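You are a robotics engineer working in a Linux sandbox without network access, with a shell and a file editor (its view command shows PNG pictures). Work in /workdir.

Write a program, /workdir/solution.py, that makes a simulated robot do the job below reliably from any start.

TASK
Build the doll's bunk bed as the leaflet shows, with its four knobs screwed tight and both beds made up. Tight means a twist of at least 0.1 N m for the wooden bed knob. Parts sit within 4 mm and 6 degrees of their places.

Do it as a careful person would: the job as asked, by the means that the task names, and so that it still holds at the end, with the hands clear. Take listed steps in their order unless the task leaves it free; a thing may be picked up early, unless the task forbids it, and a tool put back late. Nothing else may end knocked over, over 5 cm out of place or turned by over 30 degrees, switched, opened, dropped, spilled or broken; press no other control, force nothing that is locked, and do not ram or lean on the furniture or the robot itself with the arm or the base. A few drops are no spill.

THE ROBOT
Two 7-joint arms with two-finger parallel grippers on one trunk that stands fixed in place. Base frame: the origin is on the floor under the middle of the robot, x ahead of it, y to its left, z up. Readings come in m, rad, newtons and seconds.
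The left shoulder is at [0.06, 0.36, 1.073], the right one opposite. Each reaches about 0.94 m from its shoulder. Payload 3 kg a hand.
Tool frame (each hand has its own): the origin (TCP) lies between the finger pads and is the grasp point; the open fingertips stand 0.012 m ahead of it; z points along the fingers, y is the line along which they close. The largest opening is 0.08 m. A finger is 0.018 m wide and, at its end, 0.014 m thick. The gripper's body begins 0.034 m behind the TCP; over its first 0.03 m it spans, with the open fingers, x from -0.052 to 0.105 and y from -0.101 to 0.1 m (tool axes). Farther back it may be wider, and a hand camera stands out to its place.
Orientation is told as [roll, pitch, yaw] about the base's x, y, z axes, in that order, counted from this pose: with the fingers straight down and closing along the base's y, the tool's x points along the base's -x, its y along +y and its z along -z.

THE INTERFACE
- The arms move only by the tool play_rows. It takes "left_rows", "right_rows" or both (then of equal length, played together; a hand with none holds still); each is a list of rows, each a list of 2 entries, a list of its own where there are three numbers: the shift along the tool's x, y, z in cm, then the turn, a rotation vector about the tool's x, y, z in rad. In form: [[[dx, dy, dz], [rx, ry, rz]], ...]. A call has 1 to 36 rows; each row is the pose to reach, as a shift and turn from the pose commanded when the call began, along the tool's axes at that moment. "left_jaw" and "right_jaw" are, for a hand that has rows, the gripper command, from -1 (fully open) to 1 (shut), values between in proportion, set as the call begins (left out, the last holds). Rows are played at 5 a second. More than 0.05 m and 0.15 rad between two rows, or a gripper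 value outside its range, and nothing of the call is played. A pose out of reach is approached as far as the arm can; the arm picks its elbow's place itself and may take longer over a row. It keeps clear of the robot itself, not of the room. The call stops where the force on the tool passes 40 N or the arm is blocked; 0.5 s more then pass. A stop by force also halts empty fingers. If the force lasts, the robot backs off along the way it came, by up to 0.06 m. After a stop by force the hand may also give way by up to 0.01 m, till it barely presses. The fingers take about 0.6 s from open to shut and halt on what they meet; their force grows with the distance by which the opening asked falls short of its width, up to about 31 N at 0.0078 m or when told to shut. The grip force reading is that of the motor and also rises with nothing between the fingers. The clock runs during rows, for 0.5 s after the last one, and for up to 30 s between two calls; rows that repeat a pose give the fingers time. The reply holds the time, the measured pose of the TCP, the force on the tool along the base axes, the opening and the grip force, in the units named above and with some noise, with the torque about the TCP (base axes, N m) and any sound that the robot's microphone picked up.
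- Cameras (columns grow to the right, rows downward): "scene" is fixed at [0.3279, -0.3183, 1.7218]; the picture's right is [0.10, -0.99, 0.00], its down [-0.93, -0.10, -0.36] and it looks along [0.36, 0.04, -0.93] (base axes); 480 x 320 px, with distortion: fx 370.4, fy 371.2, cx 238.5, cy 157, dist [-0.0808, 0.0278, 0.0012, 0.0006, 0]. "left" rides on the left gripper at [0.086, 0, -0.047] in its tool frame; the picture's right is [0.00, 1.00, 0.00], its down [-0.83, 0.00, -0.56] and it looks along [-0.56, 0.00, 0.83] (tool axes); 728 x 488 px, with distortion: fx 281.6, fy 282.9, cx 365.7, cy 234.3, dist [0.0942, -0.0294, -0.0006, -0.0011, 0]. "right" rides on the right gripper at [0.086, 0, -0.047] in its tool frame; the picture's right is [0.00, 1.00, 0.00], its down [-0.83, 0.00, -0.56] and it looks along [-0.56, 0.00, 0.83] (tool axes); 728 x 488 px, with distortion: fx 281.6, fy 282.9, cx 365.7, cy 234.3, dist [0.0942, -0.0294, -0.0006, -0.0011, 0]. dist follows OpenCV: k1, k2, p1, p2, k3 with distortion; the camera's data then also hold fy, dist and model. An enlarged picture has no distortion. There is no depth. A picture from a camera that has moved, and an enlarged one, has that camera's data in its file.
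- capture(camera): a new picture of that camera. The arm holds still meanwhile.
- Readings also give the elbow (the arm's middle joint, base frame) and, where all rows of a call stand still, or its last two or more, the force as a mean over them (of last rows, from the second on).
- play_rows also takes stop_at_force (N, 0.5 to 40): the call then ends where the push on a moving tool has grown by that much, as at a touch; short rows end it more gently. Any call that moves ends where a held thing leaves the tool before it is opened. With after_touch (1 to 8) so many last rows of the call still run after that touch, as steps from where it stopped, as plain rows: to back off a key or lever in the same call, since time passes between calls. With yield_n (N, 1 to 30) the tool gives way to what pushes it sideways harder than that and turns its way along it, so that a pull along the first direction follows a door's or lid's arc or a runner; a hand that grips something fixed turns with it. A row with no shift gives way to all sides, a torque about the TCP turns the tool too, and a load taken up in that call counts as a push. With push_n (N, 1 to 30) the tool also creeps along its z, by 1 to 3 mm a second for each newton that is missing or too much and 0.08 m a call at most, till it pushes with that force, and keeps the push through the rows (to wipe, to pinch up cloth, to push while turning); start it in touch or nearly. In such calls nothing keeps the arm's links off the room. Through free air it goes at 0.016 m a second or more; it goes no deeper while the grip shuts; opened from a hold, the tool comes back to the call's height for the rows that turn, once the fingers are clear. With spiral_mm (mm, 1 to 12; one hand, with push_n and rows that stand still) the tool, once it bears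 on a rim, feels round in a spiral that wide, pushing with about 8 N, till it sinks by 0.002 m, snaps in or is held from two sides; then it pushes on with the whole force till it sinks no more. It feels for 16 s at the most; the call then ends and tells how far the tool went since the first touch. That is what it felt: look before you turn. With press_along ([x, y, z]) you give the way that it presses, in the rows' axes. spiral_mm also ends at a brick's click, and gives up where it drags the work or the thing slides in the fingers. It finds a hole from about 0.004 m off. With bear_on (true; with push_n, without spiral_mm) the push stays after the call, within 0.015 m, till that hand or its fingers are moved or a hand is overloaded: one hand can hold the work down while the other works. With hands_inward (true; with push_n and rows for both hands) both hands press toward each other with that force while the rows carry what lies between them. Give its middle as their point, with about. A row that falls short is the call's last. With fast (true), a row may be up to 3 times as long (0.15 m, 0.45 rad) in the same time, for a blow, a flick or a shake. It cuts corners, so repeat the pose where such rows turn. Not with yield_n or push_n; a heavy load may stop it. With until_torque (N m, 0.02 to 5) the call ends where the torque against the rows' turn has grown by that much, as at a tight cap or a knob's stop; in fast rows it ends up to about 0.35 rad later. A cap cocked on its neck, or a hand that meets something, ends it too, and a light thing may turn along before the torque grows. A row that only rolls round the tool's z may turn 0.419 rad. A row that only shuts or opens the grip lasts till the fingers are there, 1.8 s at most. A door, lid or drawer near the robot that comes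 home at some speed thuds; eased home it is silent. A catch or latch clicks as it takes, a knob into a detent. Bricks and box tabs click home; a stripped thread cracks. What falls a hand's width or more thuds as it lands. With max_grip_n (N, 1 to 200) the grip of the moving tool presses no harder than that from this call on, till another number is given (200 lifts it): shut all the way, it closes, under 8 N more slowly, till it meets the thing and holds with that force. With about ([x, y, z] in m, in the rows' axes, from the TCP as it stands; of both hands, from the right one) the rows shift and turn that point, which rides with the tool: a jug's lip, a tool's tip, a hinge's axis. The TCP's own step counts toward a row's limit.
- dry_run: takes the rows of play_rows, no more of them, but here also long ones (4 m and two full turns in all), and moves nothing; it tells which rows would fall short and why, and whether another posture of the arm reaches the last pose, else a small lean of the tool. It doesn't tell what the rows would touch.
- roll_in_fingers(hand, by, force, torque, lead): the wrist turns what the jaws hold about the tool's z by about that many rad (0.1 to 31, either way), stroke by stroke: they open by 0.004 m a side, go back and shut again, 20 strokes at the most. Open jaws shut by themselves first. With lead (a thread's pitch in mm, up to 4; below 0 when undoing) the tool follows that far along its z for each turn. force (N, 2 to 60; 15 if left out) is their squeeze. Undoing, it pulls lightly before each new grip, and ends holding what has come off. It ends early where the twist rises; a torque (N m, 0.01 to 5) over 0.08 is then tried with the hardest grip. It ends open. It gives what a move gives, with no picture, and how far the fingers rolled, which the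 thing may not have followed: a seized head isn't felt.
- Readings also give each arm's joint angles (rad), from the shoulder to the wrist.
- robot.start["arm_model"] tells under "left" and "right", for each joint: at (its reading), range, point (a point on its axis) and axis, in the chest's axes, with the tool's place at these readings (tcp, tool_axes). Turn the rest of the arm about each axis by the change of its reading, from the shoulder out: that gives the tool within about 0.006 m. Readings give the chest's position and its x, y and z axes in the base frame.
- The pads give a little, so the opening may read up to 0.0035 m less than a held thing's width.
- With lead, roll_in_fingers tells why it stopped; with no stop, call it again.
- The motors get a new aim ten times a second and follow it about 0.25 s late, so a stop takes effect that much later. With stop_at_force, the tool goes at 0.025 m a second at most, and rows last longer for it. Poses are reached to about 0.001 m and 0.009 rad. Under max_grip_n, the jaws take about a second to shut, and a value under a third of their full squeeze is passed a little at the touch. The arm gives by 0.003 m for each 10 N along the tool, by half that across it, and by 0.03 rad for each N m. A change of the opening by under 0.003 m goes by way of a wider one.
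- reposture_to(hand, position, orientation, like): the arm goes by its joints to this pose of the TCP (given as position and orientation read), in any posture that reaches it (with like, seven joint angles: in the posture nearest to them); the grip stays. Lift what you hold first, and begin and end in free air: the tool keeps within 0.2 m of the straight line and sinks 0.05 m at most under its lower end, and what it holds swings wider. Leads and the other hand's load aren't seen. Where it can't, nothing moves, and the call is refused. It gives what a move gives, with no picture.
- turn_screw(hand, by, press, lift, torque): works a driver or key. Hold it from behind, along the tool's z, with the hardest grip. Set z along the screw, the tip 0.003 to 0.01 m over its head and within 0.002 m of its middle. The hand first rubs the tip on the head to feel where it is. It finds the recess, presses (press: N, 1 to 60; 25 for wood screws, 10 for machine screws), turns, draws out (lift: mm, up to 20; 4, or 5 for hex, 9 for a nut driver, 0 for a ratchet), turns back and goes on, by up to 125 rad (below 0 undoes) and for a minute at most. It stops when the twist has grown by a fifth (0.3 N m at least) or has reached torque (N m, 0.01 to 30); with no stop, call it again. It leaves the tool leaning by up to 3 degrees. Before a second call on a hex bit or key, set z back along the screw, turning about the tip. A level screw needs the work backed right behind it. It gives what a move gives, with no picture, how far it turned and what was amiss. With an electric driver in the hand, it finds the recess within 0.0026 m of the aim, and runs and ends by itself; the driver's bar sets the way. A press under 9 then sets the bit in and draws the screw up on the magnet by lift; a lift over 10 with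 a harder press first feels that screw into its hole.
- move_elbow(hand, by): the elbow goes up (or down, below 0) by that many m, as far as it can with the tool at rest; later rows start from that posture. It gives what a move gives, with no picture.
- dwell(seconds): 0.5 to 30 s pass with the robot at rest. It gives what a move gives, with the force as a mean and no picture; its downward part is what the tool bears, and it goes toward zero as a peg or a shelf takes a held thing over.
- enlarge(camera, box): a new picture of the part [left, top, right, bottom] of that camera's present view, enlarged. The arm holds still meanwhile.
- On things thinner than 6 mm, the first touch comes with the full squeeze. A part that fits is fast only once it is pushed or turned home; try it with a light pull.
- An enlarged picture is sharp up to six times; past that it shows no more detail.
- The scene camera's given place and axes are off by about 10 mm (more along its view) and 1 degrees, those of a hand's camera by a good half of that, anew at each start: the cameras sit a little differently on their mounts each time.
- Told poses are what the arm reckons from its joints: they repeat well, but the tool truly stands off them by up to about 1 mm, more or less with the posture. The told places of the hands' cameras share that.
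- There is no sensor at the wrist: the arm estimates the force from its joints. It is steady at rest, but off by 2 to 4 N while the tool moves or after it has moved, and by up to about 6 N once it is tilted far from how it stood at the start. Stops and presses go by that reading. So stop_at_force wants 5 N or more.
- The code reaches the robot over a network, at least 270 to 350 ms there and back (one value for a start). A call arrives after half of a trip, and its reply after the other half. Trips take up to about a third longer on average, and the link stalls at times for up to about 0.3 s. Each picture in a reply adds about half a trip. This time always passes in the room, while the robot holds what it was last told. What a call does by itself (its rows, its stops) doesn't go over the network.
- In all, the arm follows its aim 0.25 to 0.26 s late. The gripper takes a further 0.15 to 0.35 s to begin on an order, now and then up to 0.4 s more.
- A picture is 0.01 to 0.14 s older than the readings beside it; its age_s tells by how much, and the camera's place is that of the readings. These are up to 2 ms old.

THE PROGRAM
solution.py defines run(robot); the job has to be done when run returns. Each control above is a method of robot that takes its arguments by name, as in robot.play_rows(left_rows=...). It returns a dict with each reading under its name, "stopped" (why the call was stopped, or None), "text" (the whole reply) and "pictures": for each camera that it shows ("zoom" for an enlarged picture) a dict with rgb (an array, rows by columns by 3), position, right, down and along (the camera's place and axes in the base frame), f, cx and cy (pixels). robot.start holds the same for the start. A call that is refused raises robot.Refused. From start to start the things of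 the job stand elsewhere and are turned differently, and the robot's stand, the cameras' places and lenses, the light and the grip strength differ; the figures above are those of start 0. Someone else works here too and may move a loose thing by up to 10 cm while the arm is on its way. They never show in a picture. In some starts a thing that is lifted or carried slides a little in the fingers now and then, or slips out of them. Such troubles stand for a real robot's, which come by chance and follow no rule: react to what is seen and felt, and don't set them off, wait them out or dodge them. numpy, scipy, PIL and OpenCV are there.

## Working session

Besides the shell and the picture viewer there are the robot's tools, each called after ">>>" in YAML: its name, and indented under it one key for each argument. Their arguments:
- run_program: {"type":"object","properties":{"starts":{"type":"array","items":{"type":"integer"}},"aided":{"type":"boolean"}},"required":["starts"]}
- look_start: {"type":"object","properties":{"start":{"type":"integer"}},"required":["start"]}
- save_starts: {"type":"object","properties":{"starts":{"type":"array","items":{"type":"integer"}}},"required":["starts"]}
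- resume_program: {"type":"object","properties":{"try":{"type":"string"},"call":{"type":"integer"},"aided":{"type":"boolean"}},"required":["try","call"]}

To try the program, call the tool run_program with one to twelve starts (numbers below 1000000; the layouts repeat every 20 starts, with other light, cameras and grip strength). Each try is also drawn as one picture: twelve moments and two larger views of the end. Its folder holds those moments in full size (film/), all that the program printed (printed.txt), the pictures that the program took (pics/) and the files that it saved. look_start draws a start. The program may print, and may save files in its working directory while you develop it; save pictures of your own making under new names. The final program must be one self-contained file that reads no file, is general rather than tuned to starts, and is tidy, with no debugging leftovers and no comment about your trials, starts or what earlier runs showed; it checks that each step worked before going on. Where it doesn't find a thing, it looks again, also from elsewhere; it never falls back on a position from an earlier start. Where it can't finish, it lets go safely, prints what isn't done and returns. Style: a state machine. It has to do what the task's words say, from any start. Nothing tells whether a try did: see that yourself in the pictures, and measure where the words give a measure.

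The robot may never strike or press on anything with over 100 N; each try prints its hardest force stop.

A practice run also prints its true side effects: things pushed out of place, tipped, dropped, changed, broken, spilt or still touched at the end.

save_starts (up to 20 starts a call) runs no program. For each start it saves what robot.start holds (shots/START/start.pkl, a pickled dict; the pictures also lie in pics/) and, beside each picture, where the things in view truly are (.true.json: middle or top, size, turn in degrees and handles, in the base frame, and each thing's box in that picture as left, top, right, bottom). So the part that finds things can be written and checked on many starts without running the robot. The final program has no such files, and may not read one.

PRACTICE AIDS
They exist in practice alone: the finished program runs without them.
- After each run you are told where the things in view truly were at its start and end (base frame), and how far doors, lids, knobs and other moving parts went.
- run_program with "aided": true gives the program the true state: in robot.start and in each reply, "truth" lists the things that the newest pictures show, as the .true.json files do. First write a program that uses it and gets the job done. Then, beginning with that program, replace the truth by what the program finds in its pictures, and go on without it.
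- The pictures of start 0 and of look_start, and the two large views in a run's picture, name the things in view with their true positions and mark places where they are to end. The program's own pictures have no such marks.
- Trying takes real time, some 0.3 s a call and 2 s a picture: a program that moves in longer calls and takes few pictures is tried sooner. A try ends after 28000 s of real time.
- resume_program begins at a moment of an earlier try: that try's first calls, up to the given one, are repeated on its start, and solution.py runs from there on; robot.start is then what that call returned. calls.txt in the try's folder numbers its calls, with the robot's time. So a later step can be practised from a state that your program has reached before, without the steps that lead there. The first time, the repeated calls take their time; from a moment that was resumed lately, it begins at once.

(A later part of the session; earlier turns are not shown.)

```bash
cd /workdir && wc -l src/* && cat build.sh && cat src/c_arms.py
```

```text
  335 src/a_models.py
  517 src/b_vision.py
  319 src/c_arms.py
  649 src/d_job.py
  123 src/z_dev.py
 1943 total
#!/bin/bash
# ./build.sh final | ./build.sh dev 'extra python'
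cd /workdir
cat src/[a-y]_*.py > solution.py
if [ "$1" = dev ]; then cat src/z_dev.py >> solution.py; echo "$2" >> solution.py; fi
python -c "import solution"


# ---------------------------------------------------------------- the arms

DOWN = turn(y=180)
CAMERA_AT, CAMERA_PITCH = np.array([86.0, 0, -47]), 34.2
WRIST_RANGE = 150
REACH = 708
PITCHES = range(-66, 67, 6)
THREAD_PITCH = 1.0


class Trouble(Exception):
    """A step did not work out."""


def tool_pose(position, yaw, pitch=0.0, roll=0.0):
    """At yaw 0 the camera is on the -x side of the fingers; a pitch above 0 raises that side."""
    return shift(*position) @ turn(z=yaw) @ turn(x=roll) @ turn(y=pitch) @ DOWN


def looking_at(target, distance, yaw, slope):
    """The tool pose whose camera looks at target from a distance, heading yaw and down by slope."""
    pose = tool_pose((0, 0, 0), yaw, slope - 90 + CAMERA_PITCH)
    camera = place(turn(z=yaw) @ turn(y=slope), (-distance, 0, 0)) + target
    return shift(*(camera - place(pose, CAMERA_AT))) @ pose


class Arm:
    def __init__(self, robot, side, readings):
        self.robot, self.side, self.readings = robot, side, readings
        first_joint = readings["arm_model"][side]["point"][0]
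        self.shoulder = 1000 * (np.array(readings["chest position"]) + first_joint @ np.array(readings["chest axes"]))
        self.outward = 1 if side == "left" else -1
        self.correction, self.gains = np.eye(4), 1.0

    @property
    def pose(self):
        pose = shift(*(1000 * np.array(self.readings[self.side + "_position"])))
        pose[:3, :3] = Rotation.from_euler("xyz", self.readings[self.side + "_orientation"]).as_matrix()
        return pose @ DOWN

    @property
    def opening(self):
        return 1000 * self.readings[self.side + "_gripper_width"]

    def holds(self, width):
        return self.opening > width - 3.5 and self.readings[self.side + "_finger_force"] > 1.5

    def call(self, control, **arguments):
        try:
            reply = getattr(self.robot, control)(**arguments)
        except self.robot.Refused as refusal:
            raise Trouble(f"{control} was refused: {refusal}") from refusal
        if self.side + "_position" in reply:
            self.readings.update(reply)
        return reply

    # -- where the tool can go

    def attitude(self, pose):
        """The tool's lean as a level rotation vector, its yaw, and the wrist's turn from the middle of its range."""
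        axis = np.cross(-Z, pose[:3, 2])
        leaning = unit(axis) * np.degrees(np.arctan2(np.linalg.norm(axis), -pose[2, 2]))
        middle = heading(pose[:3, 3] - self.shoulder) - 45 * self.outward
        wrist = (heading(-(turn(*-leaning) @ pose)[:3, 0]) - middle + 180) % 360 - 180
        return leaning, middle + wrist, wrist

    def upright(self, position, wrist):
        """The pose with the fingers straight down and the wrist at a given turn."""
        return tool_pose(position, heading(position - self.shoulder) - 45 * self.outward + wrist)

    def reaches(self, pose):
        flange = place(pose, (0, 0, -207)) - self.shoulder
        along = flange @ pose[:3, 2]
        stretch = np.hypot(np.sqrt(flange @ flange - along ** 2) - 88, along)
        return 230 < stretch < REACH and abs(self.attitude(pose)[2]) <= WRIST_RANGE + 1

    def clearance(self, relief, pose, points, wide=False):
        """How far the wrist and these points of the tool are above the relief."""
        towards = heading(place(inverse(pose), self.shoulder))
        return relief.gap(pose, np.vstack([points, place(turn(z=towards), WRIST_POINTS)]), wide)

    def path(self, start, goal, stride=40.0):
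        """Poses from start to goal that turn the wrist the way it can go."""
        a, b = (np.r_[pose[:3, 3], leaning, yaw] for pose in (start, goal) for leaning, yaw, _ in [self.attitude(pose)])
        swing = np.linalg.norm(b[3:6] - a[3:6]) + abs(b[6] - a[6])
        count = int(max(np.linalg.norm(b[:3] - a[:3]) / stride, swing / 8)) + 1
        return [nudge(c[:6]) @ turn(z=c[6]) @ DOWN for c in np.linspace(a, b, count + 1)[1:]]

    # -- moving

    def play(self, rows, opening=None, **options):
        """Plays rows of shifts (mm) and turns (degrees) in the tool's axes; returns why they stopped, if they did."""
        options[self.side + "_rows"] = [[[v / 10 for v in row[:3]], np.radians(row[3:]).tolist()]
                                        for row in np.array(rows, float).tolist()]
        if opening is not None:
            options[self.side + "_jaw"] = float(np.clip(1 - opening / 40, -1, 1))
        return self.call("play_rows", **options)["stopped"]

    def follow(self, poses, **options):
        while poses:
            rows = []
            for pose in poses[:36]:
                step = inverse(self.pose) @ pose
                rows.append([*step[:3, 3], *rotation_vector(step)])
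                if np.linalg.norm(rows[-1][3:]) > 150:
                    break
            stopped = self.play(rows, **options)
            if stopped:
                return stopped
            poses = poses[len(rows):]
            if poses:
                poses = self.path(self.pose, poses[0]) + poses[1:]
        return None

    def move(self, *waypoints, stride=40.0, **options):
        """Goes through free air."""
        poses, start = [], self.pose
        for goal in waypoints:
            if max(difference(start, goal)) > 1 or goal is waypoints[-1]:
                poses += poses[-1:] + self.path(start, goal, stride)
                start = goal
        stopped = self.follow(poses, **options)
        if not stopped and max(difference(self.pose, waypoints[-1])) > 3:
            stopped = self.follow(self.path(self.pose, waypoints[-1], stride))
        distance, angle = difference(self.pose, waypoints[-1])
        if stopped or distance > 5 or angle > 4:
            raise Trouble(f"the {self.side} hand did not arrive: {stopped or 'it fell short'}")

    def feel_to(self, *waypoints, force=8.0):
        """Goes slowly, and returns whether it met something."""
        poses = [pose for start, goal in zip([self.pose, *waypoints], waypoints) for pose in self.path(start, goal, 4.0)]
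        return bool(self.follow(poses, stop_at_force=force))

    def press(self, force, rows=3, **options):
        return self.play(np.zeros((rows, 6)), push_n=force, press_along=(-self.pose[2, :3]).tolist(), **options)

    def set_fingers(self, opening, **options):
        self.play(np.zeros((1, 6)), opening, **options)

    def roll(self, angle, sink=0.0, stride=23.5, wait=0, lift=0.0, **options):
        """Waits some rows for the fingers, then lifts, and rolls about the tool's z (clockwise from above)."""
        shares = np.linspace(0, 1, int(abs(angle) / stride) + 2)[0 if lift else 1:]
        rows = np.outer(shares, (0, 0, sink, 0, 0, angle)) - (0, 0, lift, 0, 0, 0)
        return self.play(np.vstack([np.zeros((wait, 6)), rows]), **options)

    # -- looking

    def look(self):
        return self.view(self.call("capture", camera=self.side)["pictures"][self.side])

    def zoom(self, wide, points):
        """An enlarged picture of the part of a wide one where these points lie."""
        pixels = wide.raw_pixels(points).clip(0, wide.size)
        size = np.clip((np.ptp(pixels, axis=0) / wide.size).max() * 1.1, 1 / 5, 0.8) * wide.size
        corner = ((pixels.min(0) + pixels.max(0) - size) / 2).clip(0, wide.size - size)
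        box = [int(v) for v in (*corner, *(corner + size))]
        return self.view(self.call("enlarge", camera=self.side, box=box)["pictures"]["zoom"])

    def view(self, picture):
        view = View(picture, self.correction, self.gains, [Thing(Model(finger_shapes(self.opening)), self.pose)])
        self.gains = view.gains
        return view


class Relief:
    """The heights of things above the board, cell by cell; the leaflet leans behind its far edge."""

    HALF = np.array([700, 500])

    def __init__(self, board, things):
        self.frame = inverse(board.pose)
        y, x = np.indices(2 * self.HALF[::-1], np.float32) - self.HALF[::-1, None, None].astype(np.float32)
        self.heights = np.clip(2 * (y - 172), -9, np.where(np.abs(x) < 255, 260, -9)).astype(np.float32)
        solids = [place(self.frame @ thing.pose, shape.corners) for thing in [board, *things]
                  for shape in thing.model.shapes]
        leaflet = self.heights.copy()
        for corners in sorted(solids, key=lambda c: c[:, 2].max()):
            rim = cv2.convexHull(np.round(corners[:, :2] + self.HALF).astype(np.int32))
            cv2.fillConvexPoly(self.heights, rim, float(corners[:, 2].max()))
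        self.wide = np.maximum(cv2.dilate(self.heights - np.maximum(leaflet, 0), np.ones((25, 25))), leaflet)

    def gap(self, pose, points, wide=False):
        """How far points at a pose are above what is under them, or with wide, under and near them."""
        local = place(self.frame @ pose, points)
        x, y = (np.round(local[:, :2]).astype(int) + self.HALF).clip(0, 2 * self.HALF - 1).T
        return (local[:, 2] - (self.wide if wide else self.heights)[y, x]).min()

    def free_places(self, count):
        """The places on the board that have the most room about them."""
        room = cv2.distanceTransform((self.heights < 1).astype(np.uint8), cv2.DIST_L2, 3)
        y, x = np.indices(room.shape) - self.HALF[::-1, None, None]
        room = np.minimum(room, 2 * np.minimum(BOARD_HALF[0] - np.abs(x), BOARD_HALF[1] - np.abs(y)))
        for _ in range(count):
            i = np.unravel_index(room.argmax(), room.shape)
            yield inverse(self.frame) @ shift(x[i], y[i])
            room[np.hypot(x - x[i], y - y[i]) < 70] = 0

    def set_downs(self, kind):
        """The poses in which a part could lie on the board by itself."""
        for spot, rest, angle in itertools.product(self.free_places(5), kind.rests, range(0, 360, 45)):
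            pose = spot @ turn(z=angle) @ rest
            on_board = np.abs(place(self.frame @ pose, kind.model.corners)[:, :2]) < BOARD_HALF + 5
            if on_board.all() and self.gap(pose, kind.model.points, wide=True) > -1:
                yield pose


# ---------------------------------------------------------------- planning how to take a part

BACK_OFF = shift(z=-12)
FINGER_GAP = 1.5


@dataclass
class Move:
    """How a part gets from where it is to a goal in one grip."""
    hold: np.ndarray        # the tool's pose in the part's frame
    skew: np.ndarray        # how the tool stands off that before the closing fingers have turned the part
    point: np.ndarray       # the point of the part that lies between the pads
    width: float
    twin: np.ndarray        # the one of its like orientations that it ends in
    opening: float = 0      # with which the fingers go round it ...
    parting: float = 0      # ... and leave it


def moves_in_reach(arm, kind, start, goal, upright, rolls):
    """The grips that the arm reaches at both ends of a move, the least awkward first.

    The hand rolls by one of the rolls, or with None, as far as the part does.
    """
    ends = [(twin, goal @ twin, difference(start, goal @ twin)[1]) for twin in kind.model.twins]
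    options = []
    for rank, (point, axis, width) in enumerate(kind.grips):
        for closing, pitch in itertools.product(np.outer((1, -1), start[:3, :3] @ axis), [0] if upright else PITCHES):
            slant = np.degrees(np.arcsin(np.clip(closing[2], -1, 1)))
            if abs(slant) > 46:
                break
            square = tool_pose(place(start, point), heading(closing) - 90, pitch, slant)
            hold, pick_wrist = inverse(start) @ square, arm.attitude(square)[2]
            for twin, end, swing in ends:
                put = end @ hold
                if put[2, 2] > -0.38 or upright and lean(put) > 3:
                    continue
                put_wrist = arm.attitude(put)[2]
                cost = (pitch ** 2 + lean(put) ** 2) / 300 + 0.2 * rank + (pick_wrist / 130) ** 4
                if upright:
                    cost += abs(put_wrist - WRIST_RANGE) / 5 + abs(pick_wrist - put_wrist) / 100
                else:
                    cost += (put_wrist / 130) ** 4 + swing / 30
                for roll in rolls:
                    pick = square if roll is None else tool_pose(square[:3, 3], heading(closing) - 90, pitch, roll)
                    move = Move(hold, inverse(square) @ pick, np.array(point, float), width, twin)
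                    options.append((cost + (0 if roll is None else abs(roll - slant) / 5), pick, put, move))
    for _, pick, put, move in sorted(options, key=lambda option: option[0]):
        if all(map(arm.reaches, (pick, put, raised(pick, 70), raised(put, 50)))):
            yield move


def comes_free(model, pose, hold, points):
    """Whether the open hand can draw back from a part and then rise, without touching it."""
    back = model.cast(place(hold, points), np.tile(-hold[:3, 2], (len(points), 1)), 0.7)[0]
    up = model.cast(place(hold @ BACK_OFF, points), np.tile(pose[2, :3], (len(points), 1)), 0.7)[0]
    return back.min() > -BACK_OFF[2, 3] and np.isinf(up).all()


def plan_move(arm, relief, kind, start, goal=None, upright=False):
    """The best move for which the hand has room, if need be with the fingers less wide open or askew; or None.

    Without a goal, it is only about taking the part.
    """
    for slack, rolls in ((kind.slack, [None]), ((6, 5), [None]), (kind.slack, [0, -15, 15])):
        for move in moves_in_reach(arm, kind, start, start if goal is None else goal, upright, rolls):
            move.opening, move.parting = move.width + np.array(slack)
            ends = [(start, move.skew, hand_points(move.opening), FINGER_GAP)]
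            if goal is not None:
                ends.append((goal @ move.twin, np.eye(4), hand_points(move.parting), FINGER_GAP - kind.fall))
            for pose, skew, points, gap in ends:
                lift = max(0, gap - arm.clearance(relief, pose @ move.hold @ skew, points))
                move.hold = shift(*(lift * pose[2, :3])) @ move.hold
            x, _, z = place(inverse(move.hold), move.point)
            if abs(x) < 8.5 and abs(z) < 8.5 and all(
                    arm.clearance(relief, pose @ move.hold @ skew @ back, points) > gap - 0.5
                    and comes_free(kind.model, pose, move.hold @ skew, points)
                    for pose, skew, points, gap in ends for back in (np.eye(4), BACK_OFF)):
                return move
    return None


def plan_set_down(arm, relief, kind, start, aside):
    """A move to a pose on the board, and where it ends: a squat part may be let go leaning, to settle by itself."""
    squat = np.ptp(place(aside, kind.model.corners)[:, 2]) < 1.2 * np.ptp(kind.model.corners, axis=0).min()
    middle = place(aside, kind.model.middle)[:2]
    for tip in [(0, 0)] + [(0, 25), (0, -25), (25, 0)] * int(squat and kind.model.radius < 30):
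        end = shift(*middle, inverse(relief.frame)[2, 3]) @ kind.model.resting(shift(*-aside[:3, 3]) @ aside @ turn(*tip))
        move = plan_move(arm, relief, kind, start, end)
        if move:
            return move, end
    return None


def plan_route(arm, relief, kind, start, goal, upright):
    """The first move on the way to a goal, and where it ends: at the goal, or on the board for a new grip."""
    move = plan_move(arm, relief, kind, start, goal, upright)
    if move:
        return move, goal
    if not plan_move(arm, relief, kind, start):
        return None
    asides, nearer = list(relief.set_downs(kind)), []
    for stage in range(3):
        targets, nearer = nearer[::len(nearer) // 6 + 1], []
        for aside in asides:
            if (any(plan_set_down(arm, relief, kind, aside, target) for target in targets) if stage
                    else plan_move(arm, relief, kind, aside, goal, upright)):
                first = plan_set_down(arm, relief, kind, start, aside)
                if first:
                    return first
                nearer.append(aside)
    return None
```

```bash
cd /workdir && cat src/a_models.py
```

```text
"""Builds the doll's bunk bed with a two-armed robot.

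Lengths are in mm and poses are 4 x 4 matrices in the robot's base frame, unless said otherwise.
The bed's own x runs from the head end to the foot end, its y from the front to the back.
"""
import itertools
from contextlib import suppress
from dataclasses import dataclass

import cv2
import numpy as np
from scipy.optimize import least_squares
from scipy.spatial import ConvexHull
from scipy.spatial.transform import Rotation


# ---------------------------------------------------------------- poses

def shift(x=0.0, y=0.0, z=0.0):
    pose = np.eye(4)
    pose[:3, 3] = x, y, z
    return pose


def turn(x=0.0, y=0.0, z=0.0):
    """The pose that turns by a rotation vector given in degrees."""
    pose = np.eye(4)
    pose[:3, :3] = Rotation.from_rotvec([x, y, z], degrees=True).as_matrix()
    return pose


def nudge(step):
    """The pose for a shift and a rotation vector in degrees, six numbers in all; or the poses for many."""
    step = np.asarray(step, float)
    pose = np.tile(np.eye(4), (*step.shape[:-1], 1, 1))
    turns = Rotation.from_rotvec(step[..., 3:].reshape(-1, 3), degrees=True).as_matrix()
    pose[..., :3, :3], pose[..., :3, 3] = turns.reshape(*step.shape[:-1], 3, 3), step[..., :3]
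    return pose


def inverse(pose):
    return np.linalg.inv(pose)


def place(pose, points):
    return np.asarray(points, float) @ pose[:3, :3].T + pose[:3, 3]


def unit(vectors):
    return vectors / np.maximum(np.linalg.norm(vectors, axis=-1, keepdims=True), 1e-9)


def rotation_vector(pose):
    return Rotation.from_matrix(pose[:3, :3]).as_rotvec(degrees=True)


def difference(a, b):
    """The distance and the angle between two poses."""
    step = inverse(a) @ b
    return np.linalg.norm(step[:3, 3]), np.linalg.norm(rotation_vector(step))


def heading(vector):
    return np.degrees(np.arctan2(vector[1], vector[0]))


def raised(pose, height):
    return shift(z=height) @ pose


def flip(height):
    """The pose that lays a thing of this height on its back."""
    return shift(z=height) @ turn(x=180)


def towards_z(direction):
    """The shortest turn that makes a direction point up."""
    axis = np.cross(direction, (0, 0, 1))
    return turn(*unit(axis) * np.degrees(np.arctan2(np.linalg.norm(axis), direction[2]))) if axis.any() else (
        turn(x=180 * (direction[2] < 0)))


def lean(pose):
    """How far a pose's z axis is from the vertical, in degrees."""
    return np.degrees(np.arccos(min(abs(pose[2, 2]), 1.0)))


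# ---------------------------------------------------------------- shapes of the parts

GREEN, WHITE, WOOD, HOLE, METAL, CLOTH, BLUE, PURPLE, ROBOT, UNKNOWN = range(10)


class Shape:
    """A convex piece of one colour."""

    def __init__(self, colour, corners):
        hull = ConvexHull(corners)
        self.colour = colour
        self.corners = hull.points[hull.vertices]
        self.planes = np.unique(hull.equations.round(4), axis=0)
        self.triangles = hull.points[hull.simplices]

    def surface(self, spacing):
        points = []
        for a, b, c in self.triangles:
            a, b, c = min(((a, b, c), (b, c, a), (c, a, b)), key=lambda t: np.linalg.norm(t[1] - t[2]))
            s, t = (np.linspace(0, 1, int(np.linalg.norm(e) / spacing) + 2) for e in (b - a, c - b))
            points.append((a + s[:, None, None] * (b - a + t[None, :, None] * (c - b))).reshape(-1, 3))
        return np.vstack(points)


def box(colour, x, y, z):
    return Shape(colour, list(itertools.product(x, y, z)))


def block(colour, x, y, length, width, z):
    return box(colour, (x - length / 2, x + length / 2), (y - width / 2, y + width / 2), z)


def hole(x, y, width, z):
    return block(HOLE, x, y, width, width, (z - 0.5, z + 0.05))


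def turned(colour, profile, x=0.0, y=0.0):
    angles = np.linspace(0, 2 * np.pi, 16, endpoint=False)
    return Shape(colour, [(x + r * np.cos(a), y + r * np.sin(a), z) for r, z in profile for a in angles])


def cushion(colour, size, radius):
    core = np.array(size) / 2 - radius
    bulges = unit(np.array([d for d in itertools.product((0, 1), repeat=3) if any(d)], float))
    signs = np.array(list(itertools.product((-1, 1), repeat=3)))
    return Shape(colour, (signs[:, None] * (core + radius * bulges)).reshape(-1, 3) + (0, 0, size[2] / 2))


class Model:
    """A rigid set of shapes; its origin is in the middle of its foot."""

    def __init__(self, shapes, twins=()):
        self.shapes = shapes
        self.twins = [np.eye(4), *twins]
        self.colours = np.array([s.colour for s in shapes])
        self.planes = np.vstack([s.planes for s in shapes])
        self.first_plane = np.cumsum([0] + [len(s.planes) for s in shapes[:-1]])
        self.corners = np.vstack([s.corners for s in shapes])
        self.middle = (self.corners.min(0) + self.corners.max(0)) / 2
        self.radius = np.linalg.norm(self.corners - self.middle, axis=1).max()
        self._points = None

    @property
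    def points(self):
        """Points spread over the surface, for clearance checks."""
        if self._points is None:
            points = np.vstack([s.surface(3.0) for s in self.shapes])
            self._points = points[np.unique(np.round(points / 2.5), axis=0, return_index=True)[1]]
        return self._points

    def resting(self, orientation):
        """The pose with this orientation in which it touches the level z = 0, its middle over the origin."""
        x, y, _ = place(orientation, self.middle)
        return shift(-x, -y, -place(orientation, self.corners)[:, 2].min()) @ orientation

    def distance(self, points):
        """Roughly how far points are outside each shape."""
        return np.maximum.reduceat(points @ self.planes[:, :3].T + self.planes[:, 3], self.first_plane, axis=1)

    def cast(self, origins, rays, margin=0.0):
        """For each ray the distance to the first shape that it meets (inf for none) and that shape's number."""
        slope = rays @ self.planes[:, :3].T
        slope[np.abs(slope) < 1e-9] = 1e-9
        reach = -(origins @ self.planes[:, :3].T + self.planes[:, 3] - margin) / slope
        enter = np.maximum.reduceat(np.where(slope < 0, reach, -np.inf), self.first_plane, axis=1)
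        leave = np.minimum.reduceat(np.where(slope > 0, reach, np.inf), self.first_plane, axis=1)
        distance = np.where((enter < leave) & (leave > 0), enter, np.inf)
        return distance.min(1), distance.argmin(1)


CORNERS = [(89, 38), (-89, 38), (89, -38), (-89, -38)]
HALF_TURN = [turn(z=180)]
QUARTER_TURNS = [turn(z=a) for a in (90, 180, 270)]


def frame_shapes(height, rail_z, socket):
    rails = (rail_z, rail_z + 16)
    shapes = [block(WHITE, x, y, 16, 16, (0, height)) for x, y in CORNERS]
    shapes += [hole(x, y, socket, height) for x, y in CORNERS]
    shapes += [block(WHITE, 0, y, 162, 10, rails) for y in (-35, 35)]
    shapes += [block(WHITE, x, 0, 10, 60, rails) for x in (-86, 86)]
    shapes += [block(HOLE, 20.7 * i, 0, 4.2, 60, (rail_z + 4.7, rail_z + 5.05)) for i in range(-3, 4)]
    return shapes + [block(WOOD, 0, 0, 162, 60, (rail_z, rail_z + 5))]


def ladder_shapes():
    shapes = [block(WHITE, 0, -5, 24, 5, (z - 3, z + 3)) for z in range(23, 124, 25)]
    for x in (-15, 15):
        shapes += [block(WHITE, x, -5, 6, 6, (0, 131)), block(WHITE, x, 0, 6, 16, (131, 137)),
                   turned(WOOD, [(2, 123), (2, 131)], x, 5)]
    return shapes


def guard_rail_shapes():
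    shapes = [block(WHITE, 0, 0, 86, 7, (26, 37))]
    for x in (-35, 35):
        shapes += [block(WHITE, x, 0, 8, 7, (10, 26)), turned(WOOD, [(2, 0), (2, 10)], x)]
    return shapes


class Thing:
    """A model at a pose."""

    def __init__(self, model, pose, kind=None, holder=None):
        self.model, self.pose, self.kind, self.holder = model, pose, kind, holder

    @property
    def corners(self):
        return place(self.pose, self.model.corners)


def merged(things, origin):
    """One model of several things, as they stand relative to a pose."""
    return Model([Shape(shape.colour, place(inverse(origin) @ thing.pose, shape.corners))
                  for thing in things for shape in thing.model.shapes])


@dataclass(eq=False)
class Kind:
    """A kind of part, and how it is handled."""
    name: str
    model: Model
    grips: list                     # (point, closing axis, width), the best first
    slack: tuple = (20, 12)         # by how much the fingers stand wider than that: to take it, to let it go
    squeeze: float = 200            # N
    fall: float = 0                 # how far short of its place it may be let go, where the fingers have no room
    holder: Model = None            # the fixed block that it stands in at first ...
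    in_holder: float = 0            # ... and how high
    lookalike: np.ndarray = None    # a half turn that only details tell apart
    tilts: tuple = ((0, 0),)        # the turns about x and y with which it can lie on a level

    @property
    def rests(self):
        return [self.model.resting(turn(*tilt)) for tilt in self.tilts]

    def headings(self, rest):
        """The range of headings over which it looks different when it rests like this."""
        return 0, 360 / sum(np.allclose(twin[:3, :3] @ rest[2, :3], rest[2, :3]) for twin in self.model.twins)


X, Y, Z = np.eye(3)
BOX_TILTS = (0, 0), (0, 90), (90, 0)


def pillow(name, colour):
    grips = [((0, 0, z), axis, width) for z in (15, 8) for axis, width in ((Y, 44), (X, 28))]
    twins = [*HALF_TURN, flip(16), flip(16) @ turn(z=180)]
    return Kind(name, Model([cushion(colour, (28, 44, 16), 5)], twins), grips, squeeze=6, fall=1, tilts=BOX_TILTS)


BOARD = Kind("board", Model([block(GREEN, 0, 0, 760, 320, (-9, 0))]), [])
BOARD_HALF = BOARD.model.corners.max(0)[:2]
LOWER_FRAME = Kind("lower frame", Model(frame_shapes(40, 16, 8.6), HALF_TURN), [])
UPPER_FRAME = Kind("upper frame", Model(frame_shapes(16, 0, 8) + [hole(x, -35, 5, 16) for x in (-59, 11, 38, 68)]),
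                   [((x, y, 19), Y, 10) for y in (-35, 35) for x in (0, -12, 12, -24, 24, -40, 40)],
                   slack=(16, 14), lookalike=turn(z=180))
MATTRESS = Kind("mattress", Model([cushion(CLOTH, (158, 56, 22), 3.5)], HALF_TURN),
                [((x, 0, z), Y, 56) for x in (0, -20, 20, -45, 45, -65, 65) for z in (18, 11, 4)]
                + [((x, 0, 11), Z, 22) for x in (-65, 65)],
                slack=(22, 12), squeeze=10, fall=5, tilts=BOX_TILTS)
BLUE_PILLOW, PURPLE_PILLOW = pillow("blue pillow", BLUE), pillow("purple pillow", PURPLE)
POST = Kind("post", Model([block(WOOD, 0, 0, 8, 8, (0, 15)), block(WHITE, 0, 0, 14, 14, (15, 90)),
                           turned(METAL, [(3, 90), (3, 112), (1.5, 114)])], QUARTER_TURNS),
            [((0, 0, z), axis, 14) for z in (85, 70, 55, 38, 22) for axis in (X, Y)],
            holder=Model([block(WOOD, 0, 0, 24, 24, (0, 17))]), in_holder=2, tilts=((0, 90),))
KNOB = Kind("knob", Model([turned(WOOD, [(11.1, 0), (11.2, 13), (10.4, 16), (8, 18.8), (4, 20.4)])],
                          [turn(z=a) for a in range(20, 360, 20)]),
            [((0, 0, 15.5), turn(z=a)[:3, 0], 22) for a in range(0, 180, 30)] + [((0, 0, 8), Y, 22)],
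            slack=(18, 10), tilts=((0, 0), (0, 90), (0, 180)))
LADDER = Kind("ladder", Model(ladder_shapes()),
              [((x, y, z), X, 6) for y, z in ((-10.5, 141.5), (-6, 133), (-4, 134), (4, 134)) for x in (-15, 15)]
              + [((0, -5, 75), X, 36)],
              slack=(9, 8), holder=Model([block(WOOD, 0, -5, 48, 17, (0, 27))]), lookalike=shift(y=-10) @ turn(z=180),
              tilts=((90, 0), (-85.6, 0)))
GUARD_RAIL = Kind("guard rail", Model(guard_rail_shapes(), HALF_TURN),
                  [((0, 0, 37), Y, 7), *[((x, y, 19), X, 8) for x in (-35, 35) for y in (-2, 2)], ((0, 0, 31.5), Z, 11)],
                  slack=(16, 9), fall=3, holder=Model([block(WOOD, 0, 0, 90, 16, (0, 12))]), in_holder=2, tilts=((90, 0),))


@dataclass(eq=False)
class Step:
    """One step of the leaflet: a part goes to a place on a frame, and slides into it by depth."""
    kind: Kind
    base: Kind
    place: np.ndarray
    depth: float = 0
    pegged: bool = False
    stand_off: float = 0    # how far behind its place it is first held, so that the camera sees past it


LEAFLET = [
    Step(MATTRESS, LOWER_FRAME, shift(0, 0, 21), 11, stand_off=-45),
    Step(BLUE_PILLOW, LOWER_FRAME, shift(-58, 0, 43)),
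    *[Step(POST, LOWER_FRAME, shift(x, y, 25), 15, True) for x, y in CORNERS],
    Step(UPPER_FRAME, LOWER_FRAME, shift(0, 0, 115), 24, True, stand_off=45),
    *[Step(KNOB, UPPER_FRAME, shift(x, y, 23), 1) for x, y in sorted(CORNERS)],
    Step(MATTRESS, UPPER_FRAME, shift(0, 0, 5), 11, stand_off=-45),
    Step(PURPLE_PILLOW, UPPER_FRAME, shift(-58, 0, 27)),
    Step(LADDER, UPPER_FRAME, shift(53, -40, -115), 8, True, stand_off=-35),
    Step(GUARD_RAIL, UPPER_FRAME, shift(-24, -35, 6), 10, True, stand_off=-35),
]


# ---------------------------------------------------------------- shape of a hand, in its tool frame

def finger_shapes(opening):
    shapes = []
    for side in (-1, 1):
        tip, knuckle, root = ([(x, side * (opening / 2 + y), z) for x in (-half, half) for y in span]
                              for half, span, z in ((9, (0, 14), 12), (10, (0, 18), -10), (11, (3, 30), -36)))
        shapes += [Shape(ROBOT, tip + knuckle), Shape(ROBOT, knuckle + root)]
    return shapes


PALM = Shape(ROBOT, [(x, y, z) for half, z in ((22, -32), (36, -48), (36, -110))
                     for x in (-half, half) for y in (-104, 104)])
HAND_BODY = Model([PALM, box(ROBOT, (-56, 80), (-22, 22), (-100, -54)), box(ROBOT, (74, 114), (-24, 24), (-80, -36)),
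                   turned(ROBOT, [(92, -108), (92, -140), (55, -250)])])
FINGER_POINTS = np.vstack([shape.surface(2.5) for shape in finger_shapes(0)[2:]])
BODY_POINTS = np.vstack([shape.surface(9.0) for shape in HAND_BODY.shapes])
# the forearm's end, with its x towards the elbow and its z along the tool
WRIST_POINTS = Shape(ROBOT, [(88 + x + 60 * np.cos(a), y, 60 * np.sin(a) - 207) for x in (-20, 20) for y in (-60, 135)
                             for a in np.radians(range(0, 360, 30))]).surface(12.0)


def hand_points(opening):
    finger = FINGER_POINTS + (0, opening / 2, 0)
    return np.vstack([finger, finger * (1, -1, 1), BODY_POINTS])
```

```bash
cd /workdir && cat src/d_job.py | sed -n 1,340p
```

```text
# ---------------------------------------------------------------- the job

STROKE = 2 * WRIST_RANGE
STROKE_SINK = THREAD_PITCH * STROKE / 360
FREE_STROKES = 5
KNOB_OPENING = 32
KNOB_SEAT = 16
LIGHT_SQUEEZE, FIRM_SQUEEZE = 8, 28
BACK_TURN = 80
POST_PLAY = 5.5
TIGHT = 0.13
MOST_TRIES = 9
# how a part may sit in the fingers: as taken, slid down, or slid and turned; each as first guesses and a freedom
SLIDES = [([(0, 0, 0)], (1, 0.6, 1, 0.3, 1, 0.5)),
          ([(0, z, 0) for z in (-4, 3, 7, 12)], (1, 0.6, 4, 0.3, 1, 0.5)),
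          ([(x, z, a) for x in (-5, 0, 5) for z in (0, 7) for a in (-8, 8)], (4, 0.6, 4, 0.3, 6, 0.5))]


class Job:
    """The state machine: each state is a method that does one thing and returns the next state."""

    def __init__(self, robot):
        readings = dict(robot.start)
        self.left, self.right = Arm(robot, "left", readings), Arm(robot, "right", readings)
        self.first_pictures = list(robot.start["pictures"].values())
        self.board = None
        self.holders, self.loose, self.built = [], [], []
        self.steps = list(LEAFLET)
        self.placed, self.slack_knobs = [], []      # both as (part, step)
        self.part = None        # the part of the present step
        self.move = None        # the plan for it
        self.grip = None        # its pose in the tool frame while it is held
        self.tries = 0

    def run(self):
        state = self.find_board
        while state:
            try:
                state = state()
            except Trouble as trouble:
                print(f"{state.__name__}: {trouble}")
                self.tries += 1
                state = None if state == self.give_up else self.recover if self.tries < MOST_TRIES else self.give_up

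    # -- what is known

    @property
    def standing(self):
        """Everything on the board."""
        return self.holders + self.built + self.loose

    @property
    def scene(self):
        return [self.board, *self.standing]

    @property
    def step(self):
        return self.steps[0]

    def base(self, kind):
        return next(thing for thing in [self.board, *self.built] if thing.kind is kind)

    @property
    def goal(self):
        return self.base(self.step.base).pose @ self.step.place

    def candidates(self):
        """The loose parts that would do for the next step, the nearest to the bed first."""
        kind = next(step.kind for step in self.steps if step.base is not BOARD)
        return sorted((part for part in self.loose if part.kind is kind),
                      key=lambda part: difference(part.pose, self.built[0].pose)[0])

    # -- moving about

    def travel(self, arm, goal, gap=15, opening=None):
        """Goes up, across and down to the goal, or to as near above it as leaves a gap to everything."""
        points = hand_points(max(arm.opening, opening or 0))
        if self.grip is not None and arm is self.right:
            points = np.vstack([points, place(self.grip, self.part.model.points)])
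        relief, start = Relief(self.board, self.standing), arm.pose
        end = raised(goal, max(0, gap - arm.clearance(relief, goal, points, wide=True)))
        height = max(pose[2, 3] + 15 - arm.clearance(relief, pose, points, wide=True)
                     for pose in [start, *arm.path(start, end, 15)])
        arm.move(*(raised(pose, max(0, height - pose[2, 3])) for pose in (start, end)), end, opening=opening)

    def rise(self, arm, gap=25):
        self.travel(arm, arm.pose, gap)

    def park(self, arm):
        home = tool_pose(arm.shoulder + (290, 90 * arm.outward, 30), 0)
        if difference(arm.pose, home)[0] > 10:
            arm.move(raised(arm.pose, max(0, home[2, 3] - 40 - arm.pose[2, 3])), home)

    def look_from(self, target, distance, yaw, slope):
        """A picture of a point of the board, with the heading counted from the board's length."""
        arm, board = self.right, self.board.pose
        pose = looking_at(place(board, target), distance, heading(board[:3, 0]) + yaw, slope)
        nearer = (shift(*(pull * unit(arm.shoulder - pose[:3, 3]))) @ pose for pull in range(0, 150, 10))
        self.travel(arm, next((near for near in nearer if arm.reaches(raised(near, 10))), pose))
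        return self.look()

    def look(self):
        view = self.right.look()
        if self.grip is not None:
            view.screens.append(Thing(self.part.model, self.right.pose @ self.grip))
        return view

    def overview(self):
        places = sorted((-230, 0, 190), key=lambda x: np.linalg.norm(place(self.board.pose, (x, 0, 0))
                                                                     - self.right.pose[:3, 3]))
        return [self.look_from((x, 40, 0), 390, 90, 72) for x in sorted(places, reverse=bool(places[0] > 0))]

    def bed_views(self):
        corners = np.vstack([thing.corners for thing in self.built])
        middle = place(inverse(self.board.pose), (corners.min(0) + corners.max(0)) / 2)
        return [self.right.zoom(self.look_from(middle, 300, yaw, 56), corners) for yaw in (45, 130)]

    def views_around(self, part, enlarged=False):
        """Pictures of a part's place from as far to either side as the arm can go, and from between."""
        arm, length = self.right, heading(self.board.pose[:3, 0])
        poses = [looking_at(place(part.pose, part.model.middle), 240, length + yaw, 64) for yaw in range(-30, 211, 15)]
        poses = [pose for pose in poses if arm.reaches(pose) and arm.reaches(raised(pose, 60))]
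        views = []
        for pose in poses[::max(1, (len(poses) - 1) // 2)][:3]:
            self.travel(arm, pose)
            views.append(arm.zoom(self.look(), part.corners) if enlarged else self.look())
        return views

    # -- keeping track of things

    def follow_bed(self, views, frame, about):
        """Fits one frame of the bed, the posts and the knobs, most exactly near a point; the rest moves with them."""
        self.move_bed(shift(z=self.board.pose[2, 3] - self.built[0].pose[2, 3]))
        rigid = [frame] + [thing for thing in self.built if thing.kind in (POST, KNOB)]
        before = [thing.pose for thing in rigid]
        support, change = 0, np.eye(4)
        for reach in (3, 9):
            if support < 0.75:
                better = fit(views, self.scene, rigid, (reach + 1, reach + 1, 0.4, 0, 0, 2), reach, shift(*about))
                if better > support + 0.05:
                    support, change = better, frame.pose @ inverse(before[0])
                for thing, pose in zip(rigid, before):
                    thing.pose = pose
        if support > 0.55:
            self.move_bed(change)
        return support

    def move_bed(self, change):
        for thing in self.built:
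            thing.pose = change @ thing.pose

    def locate_bed(self, views):
        """Fits the bed where it was or else seeks it; returns whether it shows."""
        frame = self.built[0]
        in_place = self.follow_bed(views, frame, frame.pose[:3, 3])
        if in_place >= 0.75:
            return True
        rest = [thing for thing in self.scene if thing not in self.built]
        plan = Plan(views, self.board.pose, BOARD_HALF - 40)
        facing = heading((inverse(self.board.pose) @ frame.pose)[:3, 0])
        _, support, pose = best_match(views, rest, merged(self.built, frame.pose), plan,
                                      headings=(facing - 90, facing + 90))
        if support > max(in_place, 0.6):
            self.move_bed(pose @ inverse(frame.pose))
        return max(in_place, support) > 0.6

    def check_bed(self, views):
        if not self.locate_bed(views):
            raise Trouble("the bed is not to be seen")

    def follow_part(self, views, part):
        """Fits a loose part about where it was, whichever way round it is."""
        with_holder = [part, part.holder] if part.holder else [part]
        support = fit(views, self.scene, with_holder, (5, 5, 0, 0, 0, 5), reach=4)
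        if part.kind.lookalike is not None:
            others = [thing for thing in self.scene if thing is not part]
            rivals = [Thing(part.model, pose) for pose in (part.pose, part.pose @ part.kind.lookalike)]
            same, turned_round = (fit(views, others, [rival], (1, 1, 0, 0, 0, 1), reach=1.5) for rival in rivals)
            if turned_round > same + 0.015:
                part.pose = rivals[1].pose
                support = fit(views, self.scene, with_holder, (3, 3, 0, 0, 0, 3))
        return support

    def find_in_holder(self, views, kind, plan):
        """The holder in which a part of this kind stands that is not yet known, or None."""
        holders = [holder for holder in self.holders if holder.model is kind.holder]
        for holder in holders:
            if not any(part.holder is holder for part in self.loose):
                part = Thing(kind.model, raised(holder.pose, kind.in_holder))
                if fit(views, self.scene, [part], (1, 1, 1, 1, 1, 2)) > 0.82:
                    return holder
        if kind.holder and len(holders) < sum(step.kind is kind for step in LEAFLET):
            pair = merged([Thing(kind.holder, np.eye(4)), Thing(kind.model, shift(z=kind.in_holder))], np.eye(4))
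            quality, _, pose = best_match(views, self.scene, pair, plan, headings=(0, 360 / len(kind.model.twins)))
            if quality > 0.36:
                self.holders.append(Thing(kind.holder, pose))
                return self.holders[-1]
        return None

    def find_part(self, views, kind):
        """Adds the best match for a part of this kind to the loose parts; returns whether there was one."""
        plan = Plan(views, self.board.pose, BOARD_HALF, self.standing)
        holder = self.find_in_holder(views, kind, plan)
        pose = raised(holder.pose, kind.in_holder) if holder else find_lying(views, self.scene, kind, plan)
        if pose is None:
            return False
        part = Thing(kind.model, pose, kind, holder)
        if kind is MATTRESS:
            flipped = Thing(kind.model, pose @ flip(2 * kind.model.middle[2]), kind)
            part = max(part, flipped, key=lambda side: patterning(views, self.scene, side))
        self.loose.append(part)
        self.follow_part(views, part)
        return True

    def missing(self, kind):
        wanted = sum(step.kind is kind and step.base is not BOARD for step in self.steps)
        return wanted - sum(part.kind is kind for part in self.loose)

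    def take_stock(self, views):
        """Checks each loose part and the bed in views of the whole board, and seeks those that are not in place."""
        self.locate_bed(views)
        for part in list(self.loose):
            if self.follow_part(views, part) < (0.55 if part.holder else 0.8):
                self.loose.remove(part)
        known = list(self.loose)
        for kind in (UPPER_FRAME, MATTRESS, BLUE_PILLOW, PURPLE_PILLOW, GUARD_RAIL, POST, LADDER, KNOB):
            for _ in range(self.missing(kind)):
                if not self.find_part(views, kind):
                    break
        self.check_bed(views)
        for knob in [part for part in self.loose if part.kind is KNOB and part not in known]:
            if self.part or knob.pose[2, 2] < 0.99:
                self.look_closely(knob)

    def look_closely(self, knob):
        """Finds a knob anew in enlarged pictures, as only they show which way up it lies."""
        views = self.views_around(knob, enlarged=True)
        self.loose.remove(knob)
        if views:
            self.find_part(views, KNOB)

    def follow_held(self, views):
        """Fits the held part in the fingers; it counts as slid only where that fits clearly better."""
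        tool = self.right.pose
        plumb = tool @ turn(y=np.degrees(np.arctan2(-tool[2, 0], -tool[2, 2])))
        for view in views:
            view.screens.pop()
        support, pose = -1, None
        for guesses, freedom in SLIDES if self.part.model.radius > 30 else SLIDES[:2]:
            if support > 0.93:
                break
            matches = []
            for x, z, angle in guesses:
                part = Thing(self.part.model, plumb @ shift(x, 0, z) @ turn(y=angle) @ inverse(plumb) @ tool @ self.grip)
                matches.append((fit(views, self.scene, [part], freedom, 3, plumb), part.pose))
            better, other = max(matches, key=lambda match: match[0])
            if better > support + 0.2 * (1 - support) + 0.04:
                support, pose = better, other
        for view in views:
            view.screens.append(Thing(self.part.model, pose))
        self.part.pose, self.grip = pose, inverse(tool) @ pose
        return support

    def still_held(self):
        if not self.right.holds(self.move.width):
            raise Trouble(f"the {self.part.kind.name} slipped out of the fingers")

    # -- states: getting to know the board

    def find_board(self):
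        self.park(self.left)
        views = [View(picture) for picture in self.first_pictures]
        for yaw in (None, -30, 30, 0):
            if yaw is not None:
                self.right.move(tool_pose(self.right.shoulder + (380, 100, 60), yaw, 10))
                views += [self.right.look(), View(self.right.call("capture", camera="scene")["pictures"]["scene"])]
            score, pose = search_board(views)
            if score > 0.6:
                self.board = Thing(BOARD.model, pose, BOARD)
                return self.calibrate_camera
        raise Trouble("the green board is not to be seen")

    def calibrate_camera(self):
        """Finds how the camera sits on the hand, from the lower frame as seen from several sides."""
        views = self.overview()
        for reach in (30, 10):
            fit(views, [], [self.board], (50, 50, 50, 0, 0, 10), reach)
        plan = Plan(views, self.board.pose, BOARD_HALF - 40)
        _, support, pose = best_match(views, [self.board], LOWER_FRAME.model, plan, headings=(-90, 90),
                                      freedom=(20, 20, 5, 0, 0, 10))
        if support < 0.4:
            raise Trouble("the lower frame is not to be seen")
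        frame = Thing(LOWER_FRAME.model, pose, LOWER_FRAME)
        middle = place(inverse(self.board.pose) @ pose, (0, 0, 30))
        close = [self.right.zoom(self.look_from(middle, 245, yaw, slope), frame.corners)
                 for yaw, slope in ((150, 60), (90, 75), (10, 56))]
        sightings = []
        for view in views + close:
            _, support, seen = best_match([view], [self.board], frame.model, Plan([view], pose, (16, 16)),
                                          headings=(-4, 4), freedom=(20, 20, 20, 2, 2, 5))
            if support > 0.65:
                sightings.append((view, seen))
        if len(sightings) < 5:
            raise Trouble("the lower frame does not show clearly")
        correction, frame.pose, error = calibrate(sightings, pose)
        if error > 0.6:
            raise Trouble("the views of the lower frame do not agree")
        self.right.correction = correction
        for view in views:
            view.pose = view.told @ correction
        self.board.pose[2, 3] = frame.pose[2, 3]
        fit(views, [], [self.board], ON_A_LEVEL, 6)
        self.built = [frame]
        self.take_stock(views)
        return self.choose

    def survey(self):
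        """Looks over the whole board and round the last part in hand; if the next part does not show, elsewhere."""
        views = self.overview()
        if self.part:
            views += self.views_around(self.part)
        self.take_stock(views)
        for target, yaw in (((-150, 60, 0), 20), ((0, 90, 0), 120), ((150, 60, 0), 160)):
            if self.steps and not self.candidates():
                views.append(self.look_from(target, 330, yaw, 80))
                self.take_stock(views)
        if self.steps and not self.candidates():
            raise Trouble(f"no {self.step.kind.name} is to be seen")
        return self.choose

    # -- states: putting a part in its place

    def route(self, part, without=None):
        relief = Relief(self.board, [thing for thing in self.standing if thing not in (part, without)])
        return plan_route(self.right, relief, part.kind, part.pose, self.goal, upright=part.kind is KNOB)

    def choose(self):
        self.steps = [step for step in self.steps if step.base is not BOARD]
```

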